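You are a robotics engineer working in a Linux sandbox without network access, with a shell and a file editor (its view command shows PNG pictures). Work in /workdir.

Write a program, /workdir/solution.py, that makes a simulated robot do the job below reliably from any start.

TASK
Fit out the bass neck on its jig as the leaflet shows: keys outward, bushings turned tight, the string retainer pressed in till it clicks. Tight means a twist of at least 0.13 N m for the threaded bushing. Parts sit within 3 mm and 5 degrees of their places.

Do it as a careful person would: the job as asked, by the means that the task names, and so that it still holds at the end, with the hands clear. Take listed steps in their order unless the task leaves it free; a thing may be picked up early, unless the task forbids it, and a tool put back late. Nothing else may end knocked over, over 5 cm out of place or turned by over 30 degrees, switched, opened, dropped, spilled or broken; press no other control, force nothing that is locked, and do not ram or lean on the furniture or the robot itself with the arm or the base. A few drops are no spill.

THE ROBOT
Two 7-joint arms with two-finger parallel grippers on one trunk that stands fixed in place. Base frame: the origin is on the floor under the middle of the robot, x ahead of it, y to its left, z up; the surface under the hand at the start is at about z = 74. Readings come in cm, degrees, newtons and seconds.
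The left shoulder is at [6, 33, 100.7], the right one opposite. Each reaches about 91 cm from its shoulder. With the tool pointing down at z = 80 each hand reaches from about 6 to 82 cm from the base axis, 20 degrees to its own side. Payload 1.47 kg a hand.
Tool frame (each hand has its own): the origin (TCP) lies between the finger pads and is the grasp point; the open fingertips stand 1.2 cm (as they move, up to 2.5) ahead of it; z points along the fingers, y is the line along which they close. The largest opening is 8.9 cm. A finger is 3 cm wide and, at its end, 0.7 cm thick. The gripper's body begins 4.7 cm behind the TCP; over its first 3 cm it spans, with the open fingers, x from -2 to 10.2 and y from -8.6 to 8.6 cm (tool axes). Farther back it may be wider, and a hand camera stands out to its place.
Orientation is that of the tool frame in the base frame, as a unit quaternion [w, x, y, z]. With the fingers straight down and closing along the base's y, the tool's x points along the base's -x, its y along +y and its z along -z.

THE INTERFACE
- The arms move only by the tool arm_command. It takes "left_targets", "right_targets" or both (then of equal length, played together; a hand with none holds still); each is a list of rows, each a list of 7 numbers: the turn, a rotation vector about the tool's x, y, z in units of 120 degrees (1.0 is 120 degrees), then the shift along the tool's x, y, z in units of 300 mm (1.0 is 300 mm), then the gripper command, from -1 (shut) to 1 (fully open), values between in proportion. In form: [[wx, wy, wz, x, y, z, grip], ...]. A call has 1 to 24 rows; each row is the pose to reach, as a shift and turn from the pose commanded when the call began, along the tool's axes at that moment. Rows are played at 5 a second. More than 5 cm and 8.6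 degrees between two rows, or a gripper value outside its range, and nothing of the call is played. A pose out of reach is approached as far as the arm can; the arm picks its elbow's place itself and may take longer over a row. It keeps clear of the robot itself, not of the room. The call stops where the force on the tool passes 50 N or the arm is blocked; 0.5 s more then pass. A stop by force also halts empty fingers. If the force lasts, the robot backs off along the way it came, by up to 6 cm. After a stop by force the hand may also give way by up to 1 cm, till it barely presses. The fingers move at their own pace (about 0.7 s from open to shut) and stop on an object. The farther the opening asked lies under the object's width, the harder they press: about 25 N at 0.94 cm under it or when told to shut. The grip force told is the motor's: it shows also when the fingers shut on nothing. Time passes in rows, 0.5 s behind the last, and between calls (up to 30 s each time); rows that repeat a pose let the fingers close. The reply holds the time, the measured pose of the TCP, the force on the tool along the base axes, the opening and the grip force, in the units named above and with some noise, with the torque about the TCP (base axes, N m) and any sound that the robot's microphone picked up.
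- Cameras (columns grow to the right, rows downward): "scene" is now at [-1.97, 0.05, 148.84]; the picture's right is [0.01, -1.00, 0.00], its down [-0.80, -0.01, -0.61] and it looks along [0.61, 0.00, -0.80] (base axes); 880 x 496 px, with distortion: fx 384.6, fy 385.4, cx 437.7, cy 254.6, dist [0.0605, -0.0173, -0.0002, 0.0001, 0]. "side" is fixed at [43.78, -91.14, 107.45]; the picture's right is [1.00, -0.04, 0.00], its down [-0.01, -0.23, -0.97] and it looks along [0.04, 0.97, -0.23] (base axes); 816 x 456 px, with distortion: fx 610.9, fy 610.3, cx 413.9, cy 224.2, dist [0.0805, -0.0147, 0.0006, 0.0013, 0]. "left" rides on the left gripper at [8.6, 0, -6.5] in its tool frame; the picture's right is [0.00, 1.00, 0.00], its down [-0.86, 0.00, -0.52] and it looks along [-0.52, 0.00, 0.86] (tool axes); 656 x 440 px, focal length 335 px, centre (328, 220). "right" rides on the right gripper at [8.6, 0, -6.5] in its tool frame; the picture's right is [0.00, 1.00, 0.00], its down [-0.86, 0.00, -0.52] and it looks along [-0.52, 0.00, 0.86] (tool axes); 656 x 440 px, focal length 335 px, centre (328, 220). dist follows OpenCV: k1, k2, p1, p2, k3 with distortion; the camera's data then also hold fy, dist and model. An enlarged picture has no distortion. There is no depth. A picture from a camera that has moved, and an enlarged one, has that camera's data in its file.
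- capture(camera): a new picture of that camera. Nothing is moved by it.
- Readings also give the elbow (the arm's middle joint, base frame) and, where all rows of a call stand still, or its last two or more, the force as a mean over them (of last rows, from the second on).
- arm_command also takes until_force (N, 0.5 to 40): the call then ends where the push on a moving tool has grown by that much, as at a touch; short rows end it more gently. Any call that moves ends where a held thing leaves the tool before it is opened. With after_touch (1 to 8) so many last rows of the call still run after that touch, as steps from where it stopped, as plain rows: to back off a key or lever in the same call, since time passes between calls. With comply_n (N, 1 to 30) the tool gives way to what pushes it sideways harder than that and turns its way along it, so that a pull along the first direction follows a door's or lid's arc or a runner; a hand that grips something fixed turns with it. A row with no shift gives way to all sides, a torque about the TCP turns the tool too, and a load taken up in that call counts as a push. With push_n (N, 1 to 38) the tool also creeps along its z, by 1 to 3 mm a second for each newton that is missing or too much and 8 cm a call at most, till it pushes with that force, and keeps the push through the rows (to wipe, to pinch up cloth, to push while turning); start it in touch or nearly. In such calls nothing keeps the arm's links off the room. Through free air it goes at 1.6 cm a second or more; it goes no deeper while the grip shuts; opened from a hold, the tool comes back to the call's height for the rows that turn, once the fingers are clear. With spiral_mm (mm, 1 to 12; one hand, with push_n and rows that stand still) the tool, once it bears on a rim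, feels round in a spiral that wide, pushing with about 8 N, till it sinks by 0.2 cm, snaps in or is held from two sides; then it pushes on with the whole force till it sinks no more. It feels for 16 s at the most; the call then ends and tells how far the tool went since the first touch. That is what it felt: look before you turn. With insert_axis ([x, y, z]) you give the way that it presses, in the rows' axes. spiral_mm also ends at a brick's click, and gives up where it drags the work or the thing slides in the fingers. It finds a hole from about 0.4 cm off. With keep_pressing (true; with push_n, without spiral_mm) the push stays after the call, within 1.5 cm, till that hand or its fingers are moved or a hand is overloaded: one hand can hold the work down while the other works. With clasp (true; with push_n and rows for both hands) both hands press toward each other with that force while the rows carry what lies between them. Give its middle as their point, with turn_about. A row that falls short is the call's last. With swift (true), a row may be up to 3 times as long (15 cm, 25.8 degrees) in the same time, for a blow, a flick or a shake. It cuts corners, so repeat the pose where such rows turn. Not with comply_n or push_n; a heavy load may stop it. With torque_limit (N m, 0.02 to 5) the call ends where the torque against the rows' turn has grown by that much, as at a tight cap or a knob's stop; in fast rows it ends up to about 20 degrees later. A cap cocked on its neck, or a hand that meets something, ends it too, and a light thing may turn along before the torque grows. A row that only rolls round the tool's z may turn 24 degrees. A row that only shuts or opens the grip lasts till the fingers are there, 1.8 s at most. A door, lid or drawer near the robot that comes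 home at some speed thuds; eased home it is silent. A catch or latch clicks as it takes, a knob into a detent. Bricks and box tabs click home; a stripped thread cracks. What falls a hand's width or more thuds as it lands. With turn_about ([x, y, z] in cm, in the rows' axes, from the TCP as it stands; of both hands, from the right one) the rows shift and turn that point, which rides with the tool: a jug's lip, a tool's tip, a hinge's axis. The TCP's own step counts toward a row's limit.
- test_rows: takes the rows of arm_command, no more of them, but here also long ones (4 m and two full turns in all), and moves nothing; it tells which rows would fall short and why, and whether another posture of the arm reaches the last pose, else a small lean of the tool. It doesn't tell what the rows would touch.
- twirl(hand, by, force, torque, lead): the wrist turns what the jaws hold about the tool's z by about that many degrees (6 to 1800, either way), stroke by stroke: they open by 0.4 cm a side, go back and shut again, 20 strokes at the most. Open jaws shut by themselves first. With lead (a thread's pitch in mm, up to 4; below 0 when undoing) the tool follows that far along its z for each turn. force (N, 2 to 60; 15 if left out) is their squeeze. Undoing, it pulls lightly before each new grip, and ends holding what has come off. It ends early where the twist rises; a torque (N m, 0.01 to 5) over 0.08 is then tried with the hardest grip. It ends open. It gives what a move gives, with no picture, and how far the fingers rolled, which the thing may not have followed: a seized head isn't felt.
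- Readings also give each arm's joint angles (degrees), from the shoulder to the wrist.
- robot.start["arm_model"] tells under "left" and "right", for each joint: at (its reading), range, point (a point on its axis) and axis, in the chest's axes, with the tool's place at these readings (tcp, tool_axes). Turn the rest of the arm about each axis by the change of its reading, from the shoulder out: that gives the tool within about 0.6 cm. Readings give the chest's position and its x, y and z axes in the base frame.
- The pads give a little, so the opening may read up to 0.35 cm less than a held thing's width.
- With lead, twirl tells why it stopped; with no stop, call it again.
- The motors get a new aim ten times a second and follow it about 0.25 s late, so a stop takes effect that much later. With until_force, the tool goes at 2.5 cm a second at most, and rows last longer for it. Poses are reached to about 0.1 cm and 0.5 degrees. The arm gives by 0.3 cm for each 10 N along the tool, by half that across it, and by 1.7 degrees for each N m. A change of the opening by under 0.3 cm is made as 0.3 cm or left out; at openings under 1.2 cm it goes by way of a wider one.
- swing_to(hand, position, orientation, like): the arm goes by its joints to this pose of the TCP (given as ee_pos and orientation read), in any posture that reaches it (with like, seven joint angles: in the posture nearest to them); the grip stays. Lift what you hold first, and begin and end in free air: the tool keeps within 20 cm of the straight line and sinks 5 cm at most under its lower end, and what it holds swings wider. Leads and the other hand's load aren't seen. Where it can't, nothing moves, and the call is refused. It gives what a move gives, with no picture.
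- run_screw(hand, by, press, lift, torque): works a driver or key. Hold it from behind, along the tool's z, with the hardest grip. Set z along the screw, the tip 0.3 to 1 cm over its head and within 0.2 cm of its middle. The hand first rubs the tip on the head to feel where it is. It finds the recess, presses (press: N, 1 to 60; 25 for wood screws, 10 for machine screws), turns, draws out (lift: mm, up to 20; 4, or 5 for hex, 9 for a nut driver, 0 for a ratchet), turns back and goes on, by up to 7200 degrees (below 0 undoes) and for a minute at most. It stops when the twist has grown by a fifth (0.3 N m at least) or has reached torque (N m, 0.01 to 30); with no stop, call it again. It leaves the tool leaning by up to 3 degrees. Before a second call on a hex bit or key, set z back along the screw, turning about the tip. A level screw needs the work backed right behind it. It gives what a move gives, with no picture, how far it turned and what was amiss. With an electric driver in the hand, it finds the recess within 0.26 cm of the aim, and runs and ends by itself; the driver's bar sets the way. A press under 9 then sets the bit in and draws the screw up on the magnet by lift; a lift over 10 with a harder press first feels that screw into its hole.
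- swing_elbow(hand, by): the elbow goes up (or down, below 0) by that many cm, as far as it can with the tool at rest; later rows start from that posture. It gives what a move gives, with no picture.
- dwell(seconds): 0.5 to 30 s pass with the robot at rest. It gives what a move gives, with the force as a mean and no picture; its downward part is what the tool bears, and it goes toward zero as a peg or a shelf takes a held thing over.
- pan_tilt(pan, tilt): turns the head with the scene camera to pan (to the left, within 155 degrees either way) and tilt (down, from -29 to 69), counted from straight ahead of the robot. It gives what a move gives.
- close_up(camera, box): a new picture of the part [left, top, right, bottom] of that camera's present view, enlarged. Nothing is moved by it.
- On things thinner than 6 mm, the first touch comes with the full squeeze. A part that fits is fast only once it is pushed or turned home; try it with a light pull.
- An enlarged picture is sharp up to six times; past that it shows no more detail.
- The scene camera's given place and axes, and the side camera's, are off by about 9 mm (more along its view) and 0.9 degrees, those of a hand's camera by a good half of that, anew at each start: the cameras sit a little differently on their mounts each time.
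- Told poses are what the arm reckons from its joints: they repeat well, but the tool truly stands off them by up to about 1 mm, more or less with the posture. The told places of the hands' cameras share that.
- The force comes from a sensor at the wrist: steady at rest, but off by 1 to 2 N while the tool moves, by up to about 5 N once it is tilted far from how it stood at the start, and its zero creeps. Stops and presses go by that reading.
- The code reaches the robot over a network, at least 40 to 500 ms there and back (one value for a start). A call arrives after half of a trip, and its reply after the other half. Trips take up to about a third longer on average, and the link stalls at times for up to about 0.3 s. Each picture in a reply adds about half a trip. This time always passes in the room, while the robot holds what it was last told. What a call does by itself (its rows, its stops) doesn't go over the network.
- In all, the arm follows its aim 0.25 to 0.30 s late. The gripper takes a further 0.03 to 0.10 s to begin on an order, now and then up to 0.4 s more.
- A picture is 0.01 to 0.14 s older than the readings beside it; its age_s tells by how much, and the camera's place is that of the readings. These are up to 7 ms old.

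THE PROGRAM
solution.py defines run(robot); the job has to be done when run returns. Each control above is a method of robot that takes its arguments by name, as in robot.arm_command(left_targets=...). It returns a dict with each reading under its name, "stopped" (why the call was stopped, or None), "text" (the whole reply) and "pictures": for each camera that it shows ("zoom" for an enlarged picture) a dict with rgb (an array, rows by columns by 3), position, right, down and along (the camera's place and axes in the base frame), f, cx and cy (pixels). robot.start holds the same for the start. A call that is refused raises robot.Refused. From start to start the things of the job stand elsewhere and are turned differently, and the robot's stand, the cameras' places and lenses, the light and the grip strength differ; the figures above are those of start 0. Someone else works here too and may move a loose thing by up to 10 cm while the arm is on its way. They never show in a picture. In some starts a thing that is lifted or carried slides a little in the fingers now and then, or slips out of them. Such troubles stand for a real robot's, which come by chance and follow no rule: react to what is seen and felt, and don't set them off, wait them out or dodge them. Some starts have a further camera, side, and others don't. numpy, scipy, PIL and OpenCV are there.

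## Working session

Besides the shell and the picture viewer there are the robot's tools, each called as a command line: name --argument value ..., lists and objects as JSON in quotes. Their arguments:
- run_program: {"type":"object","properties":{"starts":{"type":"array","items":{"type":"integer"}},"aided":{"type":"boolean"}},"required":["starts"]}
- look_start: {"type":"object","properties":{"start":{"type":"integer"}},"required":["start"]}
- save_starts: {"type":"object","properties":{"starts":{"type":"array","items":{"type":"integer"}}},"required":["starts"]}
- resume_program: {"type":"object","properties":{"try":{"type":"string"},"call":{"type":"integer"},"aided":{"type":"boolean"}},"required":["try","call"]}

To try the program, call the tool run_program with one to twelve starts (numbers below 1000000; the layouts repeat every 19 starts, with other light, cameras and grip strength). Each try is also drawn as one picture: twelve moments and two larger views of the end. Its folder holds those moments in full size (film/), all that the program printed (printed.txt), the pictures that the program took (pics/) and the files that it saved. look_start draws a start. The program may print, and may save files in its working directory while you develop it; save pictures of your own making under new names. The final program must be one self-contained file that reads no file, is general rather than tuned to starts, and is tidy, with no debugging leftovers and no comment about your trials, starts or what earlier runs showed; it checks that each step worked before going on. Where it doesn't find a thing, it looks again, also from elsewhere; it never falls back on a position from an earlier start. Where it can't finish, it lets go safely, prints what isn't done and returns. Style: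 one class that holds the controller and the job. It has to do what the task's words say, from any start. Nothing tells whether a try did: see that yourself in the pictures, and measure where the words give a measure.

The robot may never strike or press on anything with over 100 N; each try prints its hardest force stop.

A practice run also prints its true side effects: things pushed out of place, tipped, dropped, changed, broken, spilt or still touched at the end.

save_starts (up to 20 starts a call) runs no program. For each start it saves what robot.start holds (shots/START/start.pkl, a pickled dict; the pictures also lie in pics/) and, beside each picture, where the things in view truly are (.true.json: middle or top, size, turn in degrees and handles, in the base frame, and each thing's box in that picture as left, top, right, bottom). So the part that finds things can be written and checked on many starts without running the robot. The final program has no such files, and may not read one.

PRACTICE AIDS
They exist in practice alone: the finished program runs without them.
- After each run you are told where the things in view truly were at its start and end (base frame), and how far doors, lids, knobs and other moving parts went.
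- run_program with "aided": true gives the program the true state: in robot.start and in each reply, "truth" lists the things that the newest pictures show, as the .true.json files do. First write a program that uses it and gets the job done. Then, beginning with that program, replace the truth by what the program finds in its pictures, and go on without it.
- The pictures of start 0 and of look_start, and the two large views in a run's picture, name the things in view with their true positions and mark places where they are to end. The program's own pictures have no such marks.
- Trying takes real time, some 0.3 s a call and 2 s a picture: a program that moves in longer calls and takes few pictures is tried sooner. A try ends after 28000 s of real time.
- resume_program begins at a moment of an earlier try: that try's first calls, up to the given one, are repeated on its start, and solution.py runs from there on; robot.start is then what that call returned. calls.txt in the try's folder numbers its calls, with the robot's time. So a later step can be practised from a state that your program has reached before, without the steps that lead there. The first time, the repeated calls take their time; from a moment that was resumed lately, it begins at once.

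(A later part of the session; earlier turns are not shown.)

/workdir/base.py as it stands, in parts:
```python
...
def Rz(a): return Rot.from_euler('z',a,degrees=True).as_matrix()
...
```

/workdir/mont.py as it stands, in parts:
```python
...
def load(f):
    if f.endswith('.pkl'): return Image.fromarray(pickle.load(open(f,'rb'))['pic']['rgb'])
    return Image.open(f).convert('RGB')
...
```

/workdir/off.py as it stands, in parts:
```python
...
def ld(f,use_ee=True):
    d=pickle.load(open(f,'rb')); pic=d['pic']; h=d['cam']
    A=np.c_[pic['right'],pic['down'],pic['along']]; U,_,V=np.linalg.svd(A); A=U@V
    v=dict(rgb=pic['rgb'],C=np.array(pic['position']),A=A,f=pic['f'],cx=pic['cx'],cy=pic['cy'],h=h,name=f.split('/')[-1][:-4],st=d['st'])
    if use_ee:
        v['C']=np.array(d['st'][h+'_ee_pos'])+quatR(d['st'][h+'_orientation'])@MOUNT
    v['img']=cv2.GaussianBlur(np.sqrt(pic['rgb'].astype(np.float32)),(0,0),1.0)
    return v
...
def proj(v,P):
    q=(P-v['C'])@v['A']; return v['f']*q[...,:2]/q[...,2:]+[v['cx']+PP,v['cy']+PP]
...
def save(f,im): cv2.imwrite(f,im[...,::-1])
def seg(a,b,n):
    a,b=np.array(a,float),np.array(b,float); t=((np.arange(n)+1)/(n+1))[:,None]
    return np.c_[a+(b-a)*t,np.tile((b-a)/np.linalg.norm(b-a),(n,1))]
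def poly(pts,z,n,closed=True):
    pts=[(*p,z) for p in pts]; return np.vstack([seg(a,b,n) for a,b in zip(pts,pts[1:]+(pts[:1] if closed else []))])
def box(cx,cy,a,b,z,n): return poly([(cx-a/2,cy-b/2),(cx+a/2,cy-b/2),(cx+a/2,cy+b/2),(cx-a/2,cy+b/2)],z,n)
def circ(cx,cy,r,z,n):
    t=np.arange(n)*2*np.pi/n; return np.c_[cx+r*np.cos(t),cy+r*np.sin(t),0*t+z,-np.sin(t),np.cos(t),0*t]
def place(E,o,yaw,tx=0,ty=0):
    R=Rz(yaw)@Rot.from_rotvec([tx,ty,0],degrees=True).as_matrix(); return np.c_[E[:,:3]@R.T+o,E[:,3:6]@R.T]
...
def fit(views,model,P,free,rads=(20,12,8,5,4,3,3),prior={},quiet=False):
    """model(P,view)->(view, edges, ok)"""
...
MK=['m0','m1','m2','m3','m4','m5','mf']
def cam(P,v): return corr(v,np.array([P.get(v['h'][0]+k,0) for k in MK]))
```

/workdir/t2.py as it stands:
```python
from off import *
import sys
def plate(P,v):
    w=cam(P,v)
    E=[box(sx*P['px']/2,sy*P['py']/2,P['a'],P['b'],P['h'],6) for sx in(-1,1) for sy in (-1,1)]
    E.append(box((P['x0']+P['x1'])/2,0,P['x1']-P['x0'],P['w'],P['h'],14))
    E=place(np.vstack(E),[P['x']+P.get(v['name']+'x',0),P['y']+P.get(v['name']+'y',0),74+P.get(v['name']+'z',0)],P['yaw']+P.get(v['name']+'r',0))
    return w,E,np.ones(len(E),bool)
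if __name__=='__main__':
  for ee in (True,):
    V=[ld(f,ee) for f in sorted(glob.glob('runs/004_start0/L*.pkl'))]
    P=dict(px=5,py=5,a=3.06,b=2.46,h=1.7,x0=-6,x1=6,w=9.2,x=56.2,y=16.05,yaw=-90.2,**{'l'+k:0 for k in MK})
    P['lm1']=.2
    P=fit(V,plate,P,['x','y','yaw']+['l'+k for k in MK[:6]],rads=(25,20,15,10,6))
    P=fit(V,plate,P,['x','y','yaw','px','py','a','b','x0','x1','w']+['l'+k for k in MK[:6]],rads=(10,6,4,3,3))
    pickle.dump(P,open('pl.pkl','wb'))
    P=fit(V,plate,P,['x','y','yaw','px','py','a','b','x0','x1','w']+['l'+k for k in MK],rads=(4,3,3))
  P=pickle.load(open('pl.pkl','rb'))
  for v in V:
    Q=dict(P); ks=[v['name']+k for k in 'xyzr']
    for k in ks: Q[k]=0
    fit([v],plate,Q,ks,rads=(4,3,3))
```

View /workdir/pics/m1.png

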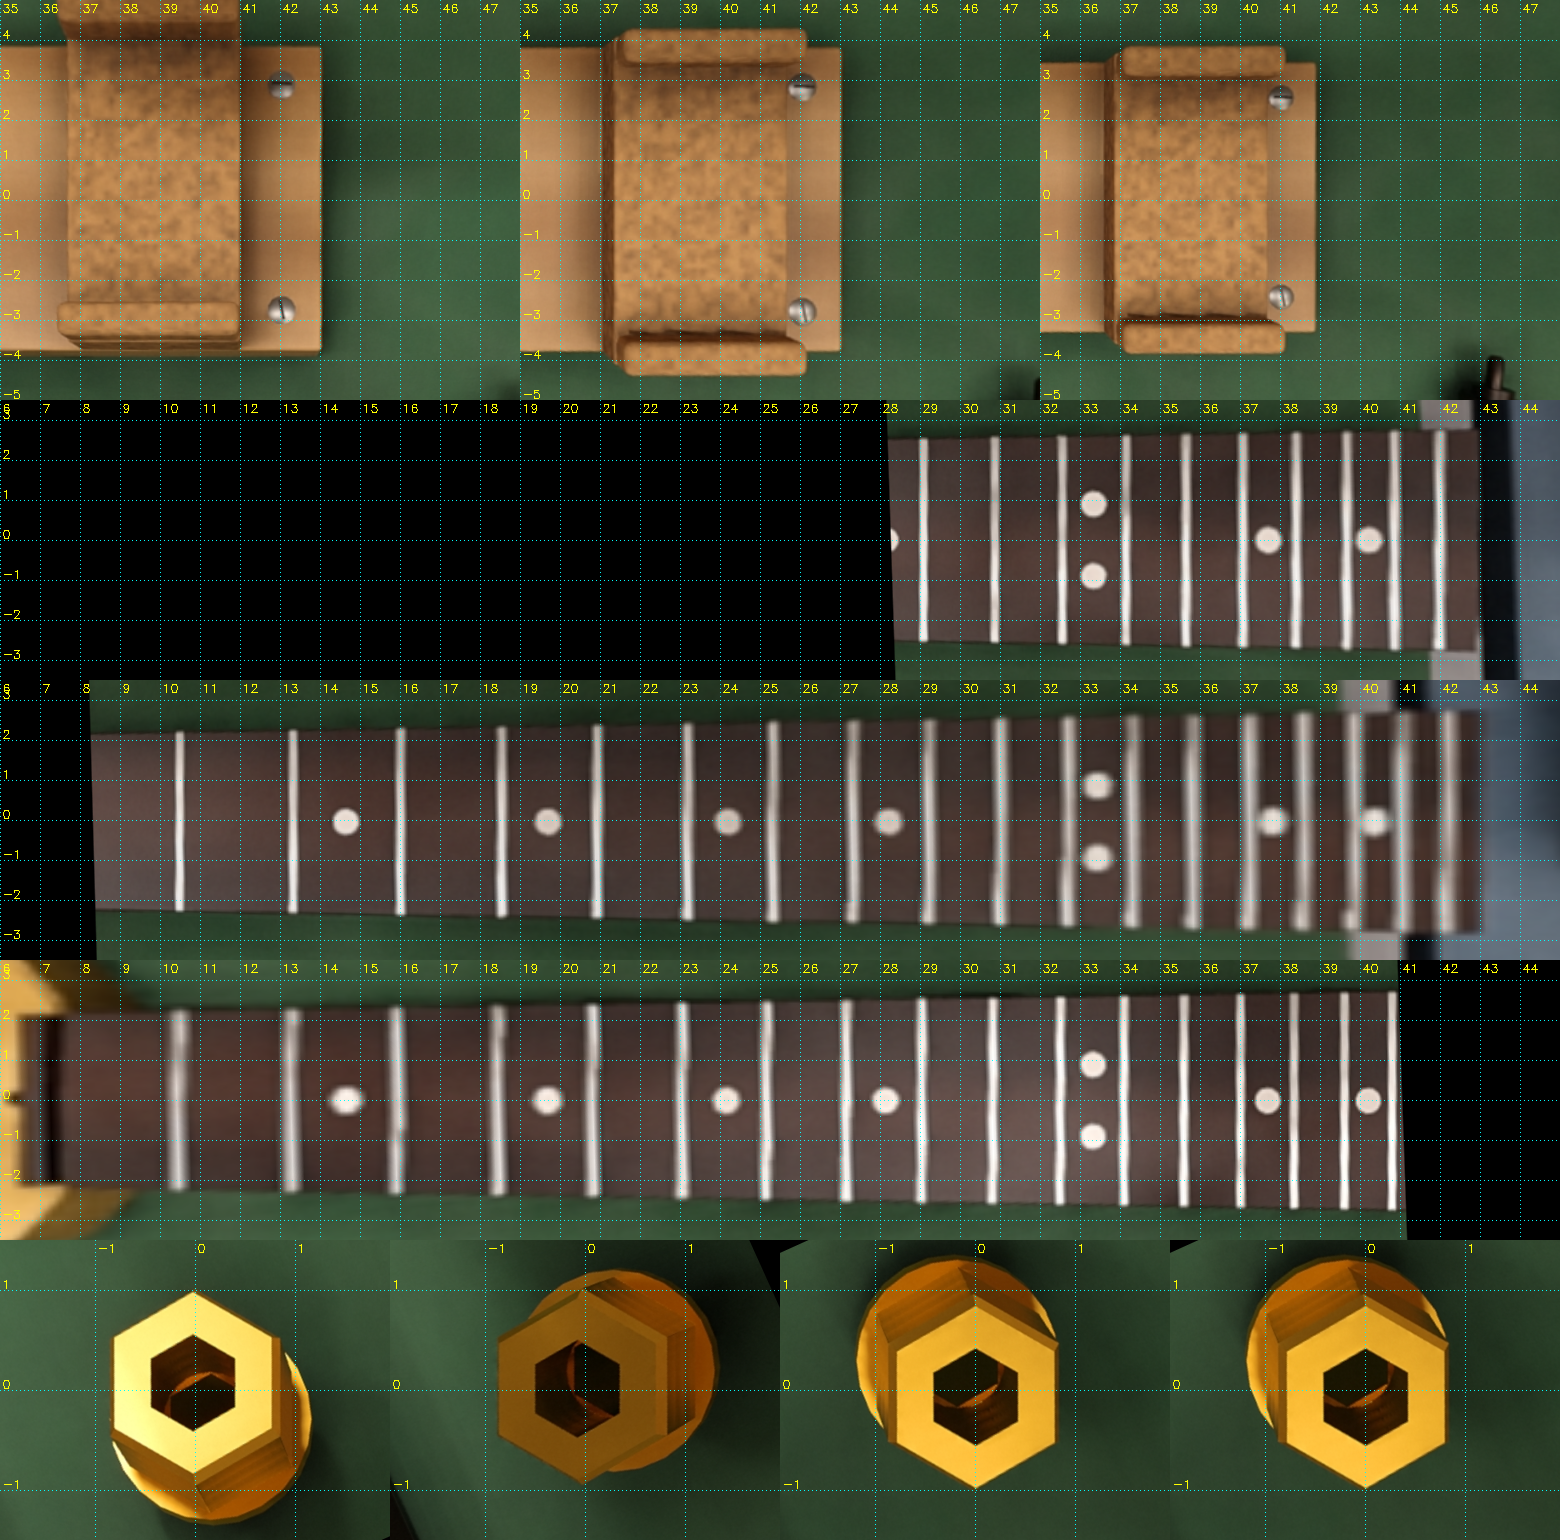

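```bash
cd /workdir; cat > t8.py <<'EOF'
from off import *
from t2 import plate
P=pickle.load(open('pr.pkl','rb'))
L=lambda g: [ld(f) for f in sorted(glob.glob(f'runs/004_start0/{g}.pkl'))]
def hexa(af,z,n): return poly([(af/np.sqrt(3)*np.sin(a),af/np.sqrt(3)*np.cos(a)) for a in np.arange(6)*np.pi/3],z,n)
def model(P,v):
    n=v['name']; w=cam(P,v)
    if n[0]=='G':
        E=[circ(P['sx'],s*P['sy'],P['sr'],P['sh'],14) for s in(-1,1)]
        E+=[seg((P['e'],-3.7,P['ph']),(P['e'],3.7,P['ph']),16)]+[seg((a,s*P['pw'],P['ph']),(b,s*P['pw'],P['ph']),8) for s in(-1,1) for a,b in ((31,36),(41.5,43))]
        E+=[box(P['cx'],s*P['cy'],P['ca'],P['cb'],P['ch'],6) for s in(-1,1)]
        E=place(np.vstack(E),[P['x'],P['y'],74],P['yaw'])
    if n[0]=='F':
        fx=P['f0']+P['L']*(1-2**(-np.arange(19)/12))
        E=[seg((x+s*P['fw'],-2,P['fh']),(x+s*P['fw'],2,P['fh']),4) for x in fx[1:] for s in(-1,1)]
        E+=[circ((fx[k]+fx[k-1])/2,y,P['dr'],P['bh'],10) for k,y in((3,0),(5,0),(7,0),(9,0),(12,.9),(12,-.9),(15,0),(17,0))]
        E+=[seg((7.5,s*P['w0'],P['bh']),(43,s*P['w1'],P['bh']),40) for s in(-1,1)]
        E+=[seg((P['ne'],-2,P['bh']),(P['ne'],2,P['bh']),8)]
        E=place(np.vstack(E),[P['nx'],7.17,74],P['nyaw'])
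        ok=np.linalg.norm(E[:,:3]-w['C'],axis=1)<24
        return w,E,ok
    if n[0]=='B':
        E=[hexa(P['af'],P['bt'],5),hexa(P['ai'],P['bt'],4),circ(0,0,P['fr'],P['fz'],24)]
        E=place(np.vstack(E),[P['bx'],P['by'],74],P['byaw'])
    if n[0]=='H': return plate(P,v)
    return w,E,np.ones(len(E),bool)
P.update(sx=42,sy=2.8,sr=.35,sh=1.2,e=43,ph=1.2,pw=3.8,cx=39,cy=3.42,ca=4,cb=.75,ch=3.3,f0=7.5,L=53.1,fw=.09,fh=2.2,dr=.33,bh=2.15,w0=2.16,w1=2.78,ne=43,nx=69.855,nyaw=-92.35,af=1.62,ai=.84,bt=1.6,fr=1,fz=.75,bx=48.6,by=-16.7,byaw=-25)
V=L('G0[235]')+L('F0[0-5]')+L('B0[1-3]')+L('H00')
RM=['r'+k for k in MK[:6]]
P=fit(V,model,P,RM+['bx','by','byaw','nx','nyaw','f0','L'],rads=(12,8,5,3))
P=fit(V,model,P,RM+'sx sy sr sh e ph pw cx cy ca cb ch f0 L fw fh dr bh w0 w1 ne nx nyaw af ai bt fr fz bx by byaw'.split(),rads=(5,4,3,3,3))
pickle.dump(P,open('pr2.pkl','wb'))
EOF
python3 t8.py; cat > t9.py <<'EOF'
import pickle,json,glob,numpy as np,cv2
from off import *
# rough jig place per layout from the board + left camera
for s in range(19):
    st=pickle.load(open(f'shots/{s}/start.pkl','rb')); pic=st['pictures']['scene']
    A=np.c_[pic['right'],pic['down'],pic['along']]
    X,Y=np.meshgrid(np.arange(30,85,.25),np.arange(-45,50,.25)); q=(np.stack([X,Y,0*X+75.3],-1)-pic['position'])@A
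    xy=q[...,:2]/q[...,2:]; r2=(xy**2).sum(-1,keepdims=True); uv=(pic['f']*xy*(1+.06*r2-.017*r2**2)+[pic['cx'],pic['cy']]).astype(np.float32)
    h=cv2.cvtColor(cv2.remap(pic['rgb'],uv[...,0],uv[...,1],1),cv2.COLOR_RGB2HSV)
    m=((h[...,0]>8)&(h[...,0]<20)&(h[...,1]>90)&(h[...,2]>110)).astype(np.float32)
    c=cv2.blur(m,(32,196)); i=np.unravel_index(c.argmax(),c.shape); print(s,X[i],Y[i]+18.5,round(float(c.max()),2),end=' | ')
EOF
python3 t9.py
```

```text
med [1.067 0.508 1.007 0.709 0.437 0.32  0.418 0.473 0.407 1.489 1.715 1.334 0.374] n [112, 123, 100, 162, 156, 121, 125, 178, 215, 66, 63, 67, 144]
rm0=-0.179 rm1=0.373 rm2=0.004 rm3=-0.229 rm4=-0.301 rm5=0.749 bx=48.593 by=-16.688 byaw=-25.121 nx=69.813 nyaw=-92.275 f0=7.437 L=53.376
med [0.485 0.219 1.251 0.301 0.15  0.132 0.195 0.203 0.183 0.175 1.501 0.166 0.199] n [124, 124, 101, 160, 157, 123, 126, 179, 216, 65, 62, 66, 145]
rm0=-0.168 rm1=0.519 rm2=-0.005 rm3=0.064 rm4=-0.336 rm5=0.650 sx=42.024 sy=2.782 sr=0.332 sh=1.434 e=43.013 ph=1.342 pw=3.769 cx=39.006 cy=3.431 ca=3.961 cb=0.700 ch=3.575 f0=7.459 L=53.323 fw=0.117 fh=2.279 dr=0.307 bh=2.240 w0=2.142 w1=2.746 ne=42.941 nx=69.800 nyaw=-92.247 af=1.568 ai=0.835 bt=1.729 fr=0.988 fz=0.905 bx=48.592 by=-16.689 byaw=-24.812
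0 56.75 17.25 0.94 | 1 58.25 10.5 0.9 | 2 50.25 23.75 0.92 | 3 62.25 13.0 0.95 | 4 62.5 11.25 0.97 | 5 58.0 17.25 0.98 | 6 55.5 11.25 0.93 | 7 71.25 16.5 0.84 | 8 41.25 18.0 0.93 | 9 53.0 11.5 0.95 | 10 50.75 26.5 0.94 | 11 61.5 14.25 0.96 | 12 61.75 16.0 0.89 | 13 60.5 24.5 0.63 | 14 61.0 18.0 0.9 | 15 50.75 11.75 0.96 | 16 55.0 9.25 0.89 | 17 50.0 15.5 0.92 | 18 50.5 17.5 0.97 | 
```

```bash
cd /workdir
cat > t10.py <<'EOF'
from off import *
P0=pickle.load(open('pl.pkl','rb')); M={k:v for k,v in P0.items() if k.startswith('lm')}
L=lambda g: [ld(f) for f in sorted(glob.glob(f'runs/004_start0/{g}.pkl'))]
def egg(P,k,z,n=28):
    t=np.arange(n)*2*np.pi/n
    f=lambda t:np.c_[(P[k+'a']+P[k+'e']*np.cos(t))*np.sin(t),P[k+'y']-P[k+'b']*np.cos(t)+P[k+'g']*np.cos(2*t),0*t+z]
    d=f(t+1e-4)-f(t); return np.c_[f(t),d/np.linalg.norm(d,axis=1,keepdims=True)][np.abs(t-np.pi)>.4]
def mh(P,v):
    w=cam(P,v); eye=Rz(P['yaw']).T@(w['C']-[P['x'],P['y'],74])
    s=np.array([eye[2]-.8,0,-eye[0]]); s/=np.linalg.norm(s)
    E=[box(0,0,P['a'],P['b'],P['h'],8),circ(0,0,P['r'],P['H'],24),egg(P,'o',P['oz']),egg(P,'i',P['iz'])]
    E+=[seg(k*P['sr']*s+[0,-1.6,P['sz']],k*P['sr']*s+[0,-2.7,P['sz']],6) for k in(-1,1)]
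    s=np.array([-eye[1],eye[0],0]); s/=np.linalg.norm(s)
    E+=[seg(k*P['pr']*s+[0,0,2.2],k*P['pr']*s+[0,0,3.9],6) for k in(-1,1)]
    E+=[seg((k*P['sl'],-.3,P['H']),(k*P['sl'],.3,P['H']),4) for k in(-1,1)]
    E=place(np.vstack(E),[P['x'],P['y'],74],P['yaw'])
    return w,E,np.ones(len(E),bool)
V=L('M0[0-5]')
P=dict(M,a=2.9,b=2.3,h=1.4,r=.4,H=4.8,x=43.39,y=4.07,yaw=142.6,oa=1.35,oe=.1,oy=-4.15,ob=1.25,og=0,oz=.9,ia=1.2,ie=.1,iy=-4.15,ib=1.12,ig=0,iz=1.15,sr=.25,sz=.9,pr=.4,sl=.06)
P=fit(V,mh,P,['x','y','yaw','h','H','oz','iz','oy','iy','sz'],rads=(6,5,4))
P=fit(V,mh,P,[k for k in P if k not in M],rads=(4,4,3,3,3,2))
ims=[]
for v in V:
    w,E,_=mh(P,v); im=cv2.resize(v['rgb'],None,fx=2,fy=2,interpolation=cv2.INTER_CUBIC); uv=proj(w,E[:,:3])*2+.5
    for p in uv: cv2.circle(im,(int(p[0]*16),int(p[1]*16)),16,(255,0,0),-1,cv2.LINE_AA,4)
    c=uv.mean(0); ims.append(cv2.getRectSubPix(im,(520,520),(float(c[0]),float(c[1]))))
save('pics/m1.png',np.vstack([np.hstack(ims[:3]),np.hstack(ims[3:])]))
EOF
python3 t10.py
```

```text
med [1.332 1.383 1.417 1.263 1.002 1.339] n [130, 136, 122, 137, 128, 68]
x=43.396 y=4.077 yaw=142.555 h=1.364 H=4.826 oz=1.035 iz=1.295 oy=-4.156 iy=-4.162 sz=0.839
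med [0.336 0.397 0.432 0.56  0.597 0.857] n [115, 114, 97, 110, 90, 50]
a=2.908 b=2.346 h=1.388 r=0.351 H=4.921 x=43.410 y=4.103 yaw=142.817 oa=1.523 oe=1.508 oy=-3.335 ob=1.413 og=-0.665 oz=1.000 ia=1.191 ie=-0.449 iy=-4.400 ib=1.092 ig=0.259 iz=1.244 sr=0.213 sz=0.793 pr=0.450 sl=0.059
```

View /workdir/pics/m1.png

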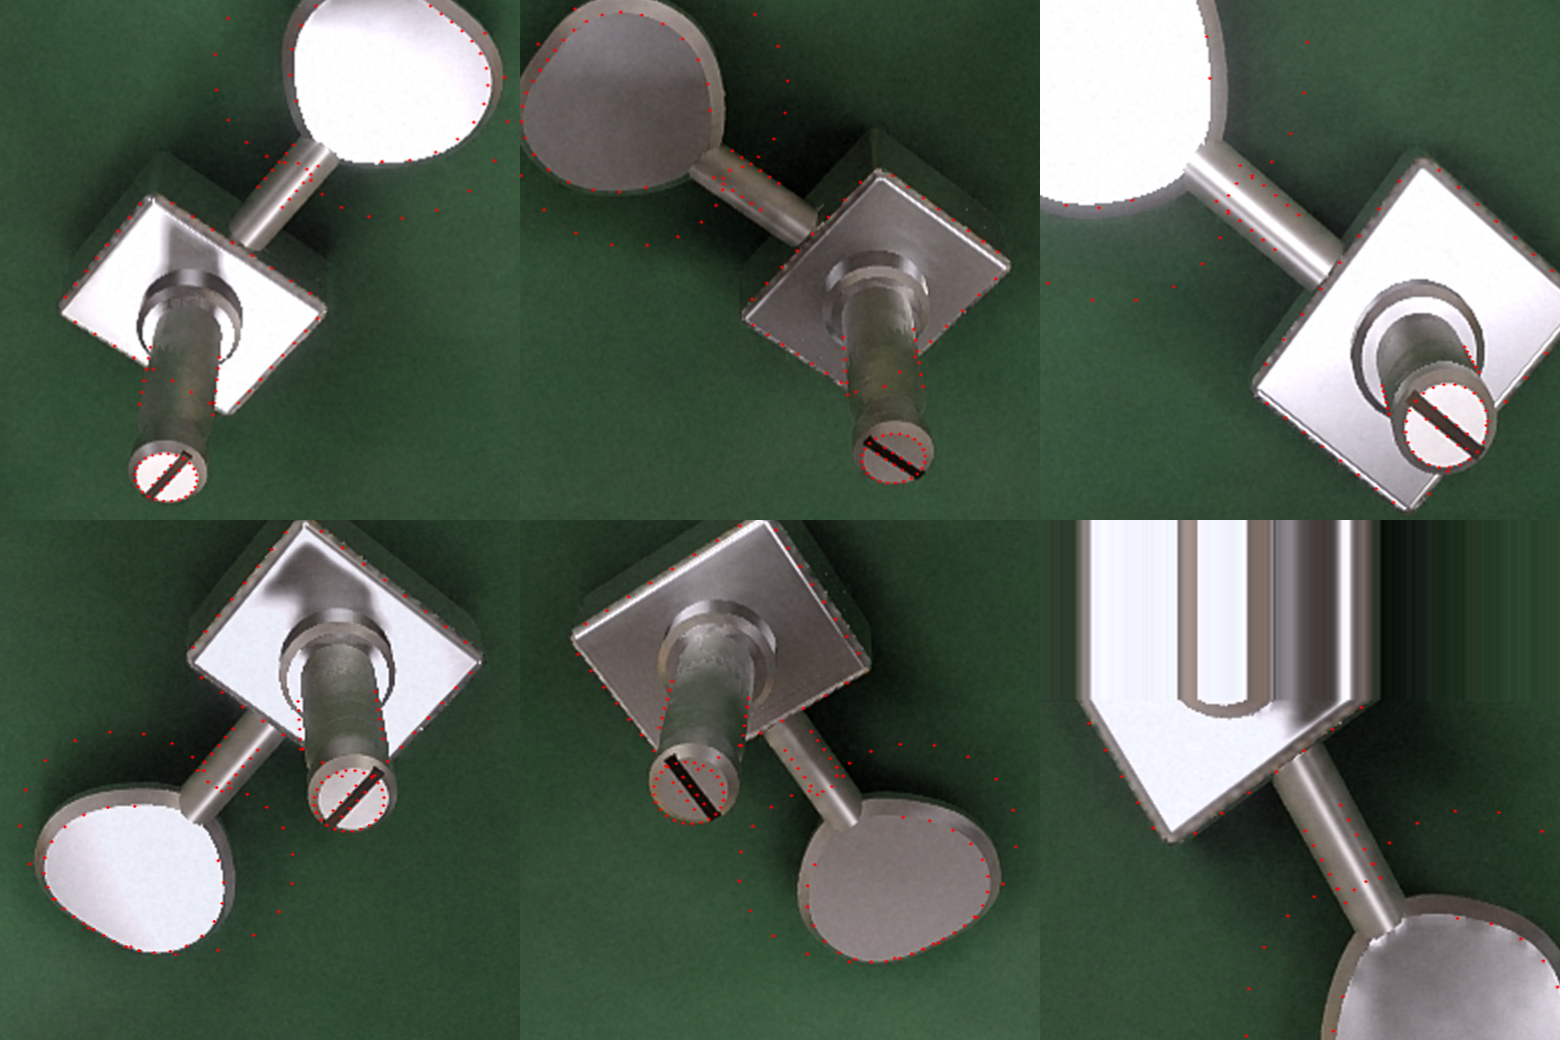

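```bash
cd /workdir && ls && cat base.py kin.py off.py
```

```text
base.py
chk.py
e.py
kin.py
mont.py
off.py
ov.py
pics
pl.pkl
pr.pkl
pr2.pkl
runs
shots
solution.py
start0
t1.py
t10.py
t2.py
t3.py
t4.py
t5.py
t6.py
t7.py
t8.py
t9.py
import numpy as np, pickle, os, time
from scipy.spatial.transform import Rotation as Rot, Slerp
def quatR(q): return Rot.from_quat([q[1],q[2],q[3],q[0]]).as_matrix()
DOWN=np.diag([-1.,1,-1])
def Rz(a): return Rot.from_euler('z',a,degrees=True).as_matrix()
def Ry(a): return Rot.from_euler('y',a,degrees=True).as_matrix()
def Rx(a): return Rot.from_euler('x',a,degrees=True).as_matrix()
def down(yaw=0,pitch=0): return Rz(yaw)@DOWN@Ry(pitch)
class B:
    def __init__(s,robot):
        s.r=robot; s.st=dict(robot.start); s.g={'left':1.,'right':1.}; s.n=0; s.log=[]
    def up(s,r):
        s.st.update(r); s.last=r; return r
    def pose(s,h): return np.array(s.st[h+'_ee_pos']),quatR(s.st[h+'_orientation'])
    def move(s,h,p,R=None,g=None,step=4.5,hold=0,**kw):
        p=np.array(p,float)
        if g is not None: s.g[h]=g
        while True:
            p0,R0=s.pose(h)
            if R is None: R=R0
            d=R0.T@(p-p0); w=Rot.from_matrix(R0.T@R).as_rotvec(degrees=True)
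            n=max(1,int(np.ceil(max(np.linalg.norm(d)/step,np.linalg.norm(w)/8))))
            m=min(n,24-hold)
            rows=[[*(w*k/n/120),*(d*k/n/30),s.g[h]] for k in range(1,m+1)]
            rows+=[rows[-1]]*hold
            t=time.time()
            r=s.up(s.r.arm_command(**{h+'_targets':[[float(x) for x in q] for q in rows]},**kw))
            print('move',h,np.round(p,2),'->',r[h+'_ee_pos'],r[h+'_orientation'],'w',r[h+'_width'],'F',r[h+'_contact_force'],r[h+'_joint angles'],r['stopped'],list(r.get('pictures',{})),'%.1fs'%(time.time()-t))
            if m==n or r['stopped']: return r
    def snap(s,name,cam,box=None):
        r=s.r.capture(camera=cam) if box is None else s.r.close_up(camera=cam,box=[int(b) for b in box])
        pic=list(r['pictures'].values())[0]
        pickle.dump(dict(pic=pic,st={k:v for k,v in s.st.items() if k!='pictures'},cam=cam,box=box),open(name+'.pkl','wb'))
        return pic
    def zoom(s,name,h,P,k=4):
        p,R=s.pose(h); c=p+R@[8.6,0,-6.5]
        A=R@np.array([[0,1,0],[-.856,0,-.518],[-.518,0,.856]]).T
        q=A.T@(np.array(P)-c); u=328+335*q[0]/q[2]; v=220+335*q[1]/q[2]
        w,hh=328/k,220/k
        u=np.clip(u,w,656-w); v=np.clip(v,hh,440-hh)
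        return s.snap(name,h,[u-w,v-hh,u+w,v+hh])
def fk(m,q):
    R=np.eye(3); t=np.zeros(3); pts=[]; axs=[]
    for a,p,d in zip(np.array(m['axis']),np.array(m['point']),np.radians(np.array(q)-m['at'])):
        pts.append(R@p+t); axs.append(R@a)
        Q=Rot.from_rotvec(a/np.linalg.norm(a)*d).as_matrix(); t=t+R@(p-Q@p); R=R@Q
    return R@m['tcp']+t+[0,0,100.7],R@np.array(m['tool_axes']).T,np.array(pts)+[0,0,100.7],np.array(axs)
def ik(m,p,R,q):
    q=np.array(q,float)
    for i in range(100):
        t,A,pts,axs=fk(m,q)
        e=np.r_[p-t,20*Rot.from_matrix(R@A.T).as_rotvec()]
        J=np.r_[np.cross(axs,t-pts).T,20*axs.T]; J[:,2]=0
        dq=np.degrees(J.T@np.linalg.solve(J@J.T+.5*np.eye(6),e)); q+=dq*min(1,20/(abs(dq).max()+1e-9))
        if np.linalg.norm(e)<.01: break
    q[6]=(q[6]+180)%360-180
    return q,np.linalg.norm(e)
"""offline measuring tools"""
import pickle,glob,numpy as np,cv2
from scipy.spatial.transform import Rotation as Rot
from base import quatR,Rz
np.set_printoptions(precision=3,suppress=True,linewidth=200)
MOUNT=np.array([8.63,0,-6.48])
def ld(f,use_ee=True):
    d=pickle.load(open(f,'rb')); pic=d['pic']; h=d['cam']
    A=np.c_[pic['right'],pic['down'],pic['along']]; U,_,V=np.linalg.svd(A); A=U@V
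    v=dict(rgb=pic['rgb'],C=np.array(pic['position']),A=A,f=pic['f'],cx=pic['cx'],cy=pic['cy'],h=h,name=f.split('/')[-1][:-4],st=d['st'])
    if use_ee:
        v['C']=np.array(d['st'][h+'_ee_pos'])+quatR(d['st'][h+'_orientation'])@MOUNT
    v['img']=cv2.GaussianBlur(np.sqrt(pic['rgb'].astype(np.float32)),(0,0),1.0)
    return v
def corr(v,m):
    w=dict(v); w['C']=v['C']+v['A']@m[:3]; w['A']=v['A']@Rot.from_rotvec(m[3:6],degrees=True).as_matrix()
    if len(m)>6: w['f']=v['f']*(1+m[6])
    return w
PP=-0.5
def proj(v,P):
    q=(P-v['C'])@v['A']; return v['f']*q[...,:2]/q[...,2:]+[v['cx']+PP,v['cy']+PP]
def rect(v,o,yaw,x0,x1,y0,y1,z,res):
    X,Y=np.meshgrid(np.arange(x0,x1,res),np.arange(y1,y0,-res))
    P=np.stack([X,Y,0*X+z],-1)@Rz(yaw).T+o
    uv=proj(v,P).astype(np.float32)
    im=cv2.remap(v['rgb'],uv[...,0],uv[...,1],cv2.INTER_LINEAR)
    return im
def grid(im,x0,x1,y0,y1,res,step=1):
    im=im.copy()
    for x in np.arange(np.ceil(x0),x1,step):
        c=int(round((x-x0)/res)); im[::4,c:c+1]=(0,255,255); cv2.putText(im,'%g'%x,(c+2,12),0,.4,(255,255,0))
    for y in np.arange(np.ceil(y0),y1,step):
        r=int(round((y1-y)/res)); im[r:r+1,::4]=(0,255,255); cv2.putText(im,'%g'%y,(2,r-2),0,.4,(255,255,0))
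    return im
def save(f,im): cv2.imwrite(f,im[...,::-1])
def seg(a,b,n):
    a,b=np.array(a,float),np.array(b,float); t=((np.arange(n)+1)/(n+1))[:,None]
    return np.c_[a+(b-a)*t,np.tile((b-a)/np.linalg.norm(b-a),(n,1))]
def poly(pts,z,n,closed=True):
    pts=[(*p,z) for p in pts]; return np.vstack([seg(a,b,n) for a,b in zip(pts,pts[1:]+(pts[:1] if closed else []))])
def box(cx,cy,a,b,z,n): return poly([(cx-a/2,cy-b/2),(cx+a/2,cy-b/2),(cx+a/2,cy+b/2),(cx-a/2,cy+b/2)],z,n)
def circ(cx,cy,r,z,n):
    t=np.arange(n)*2*np.pi/n; return np.c_[cx+r*np.cos(t),cy+r*np.sin(t),0*t+z,-np.sin(t),np.cos(t),0*t]
def place(E,o,yaw,tx=0,ty=0):
    R=Rz(yaw)@Rot.from_rotvec([tx,ty,0],degrees=True).as_matrix(); return np.c_[E[:,:3]@R.T+o,E[:,3:6]@R.T]
def find(v,E,rad):
    uv=proj(v,E[:,:3]); t=proj(v,E[:,:3]+.01*E[:,3:6])-uv; t/=np.linalg.norm(t,axis=1,keepdims=True)+1e-12
    n=np.c_[-t[:,1],t[:,0]]; s=np.arange(-rad-1,rad+2.)
    G=uv[:,None,None]+n[:,None,None]*s[None,:,None,None]+t[:,None,None]*np.array([-2,0,2.])[None,None,:,None]
    H,W=v['img'].shape[:2]
    ok=(G[...,0].min((1,2))>1)&(G[...,0].max((1,2))<W-2)&(G[...,1].min((1,2))>1)&(G[...,1].max((1,2))<H-2)
    G=G.astype(np.float32).reshape(len(E),-1,2)
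    pr=cv2.remap(v['img'],G[...,0],G[...,1],cv2.INTER_LINEAR).reshape(len(E),len(s),3,3).mean(2)
    g=np.linalg.norm(np.gradient(pr,axis=1),axis=2)
    sc=g[:,1:-1]*((g[:,1:-1]>=g[:,:-2])&(g[:,1:-1]>=g[:,2:]))*np.exp(-.5*(s[1:-1]/(.7*rad))**2)
    k=sc.argmax(1)+1; i=np.arange(len(E)); a,b,c=g[i,k-1],g[i,k],g[i,k+1]
    d=s[k]+np.clip(.5*(a-c)/(a-2*b+c-1e-9),-1,1)
    ok&=(sc.max(1)>0)&(b>.15)
    return uv+n*d[:,None],n,ok
def fit(views,model,P,free,rads=(20,12,8,5,4,3,3),prior={},quiet=False):
    """model(P,view)->(view, edges, ok)"""
    P=dict(P)
    for rad in rads:
        obs=[]
        for v in views:
            w,E,vis=model(P,v); q,n,ok=find(w,E,rad); obs.append((q,n,ok&vis))
        def res(P):
            out=[]
            for v,(q,n,ok) in zip(views,obs):
                w,E,_=model(P,v); out.append(((proj(w,E[:,:3])-q)*n).sum(1)[ok])
            return out
        r=np.concatenate(res(P))
        J=np.array([(np.concatenate(res({**P,k:P[k]+1e-4}))-r)/1e-4 for k in free]).T
        L=np.array([1/prior.get(k,(0,100))[1] for k in free]); e=np.array([P[k]-prior.get(k,(P[k],))[0] for k in free])
        dx=np.zeros(len(free))
        for it in range(6):
            w=1/(1+((r+J@dx)/max(.7,rad/4))**2)
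            Hh=J.T@(J*w[:,None])+np.diag(L**2)
            dx=-np.linalg.solve(Hh,J.T@(w*r)+L**2*e)
        for k,d in zip(free,dx): P[k]+=d
    rs=res(P)
    if not quiet:
        print('med',np.array([np.median(np.abs(x)) if len(x) else 0 for x in rs]),'n',[len(x) for x in rs])
        print(' '.join('%s=%.3f'%(k,P[k]) for k in free))
    return P
def show(views,model,P,f,cols=3,w=520):
    ims=[]
    for v in views:
        wv,E,vis=model(P,v); im=v['rgb'].copy()
        for p in proj(wv,E[vis,:3]):
            if abs(p).max()<5000: cv2.circle(im,(int(p[0]*16),int(p[1]*16)),14,(255,0,0),-1,cv2.LINE_AA,4)
        ims.append(cv2.resize(im,(w,int(w*440/656)),interpolation=cv2.INTER_AREA))
    while len(ims)%cols: ims.append(0*ims[0])
    save(f,np.vstack([np.hstack(ims[i:i+cols]) for i in range(0,len(ims),cols)]))
MK=['m0','m1','m2','m3','m4','m5','mf']
def cam(P,v): return corr(v,np.array([P.get(v['h'][0]+k,0) for k in MK]))
```

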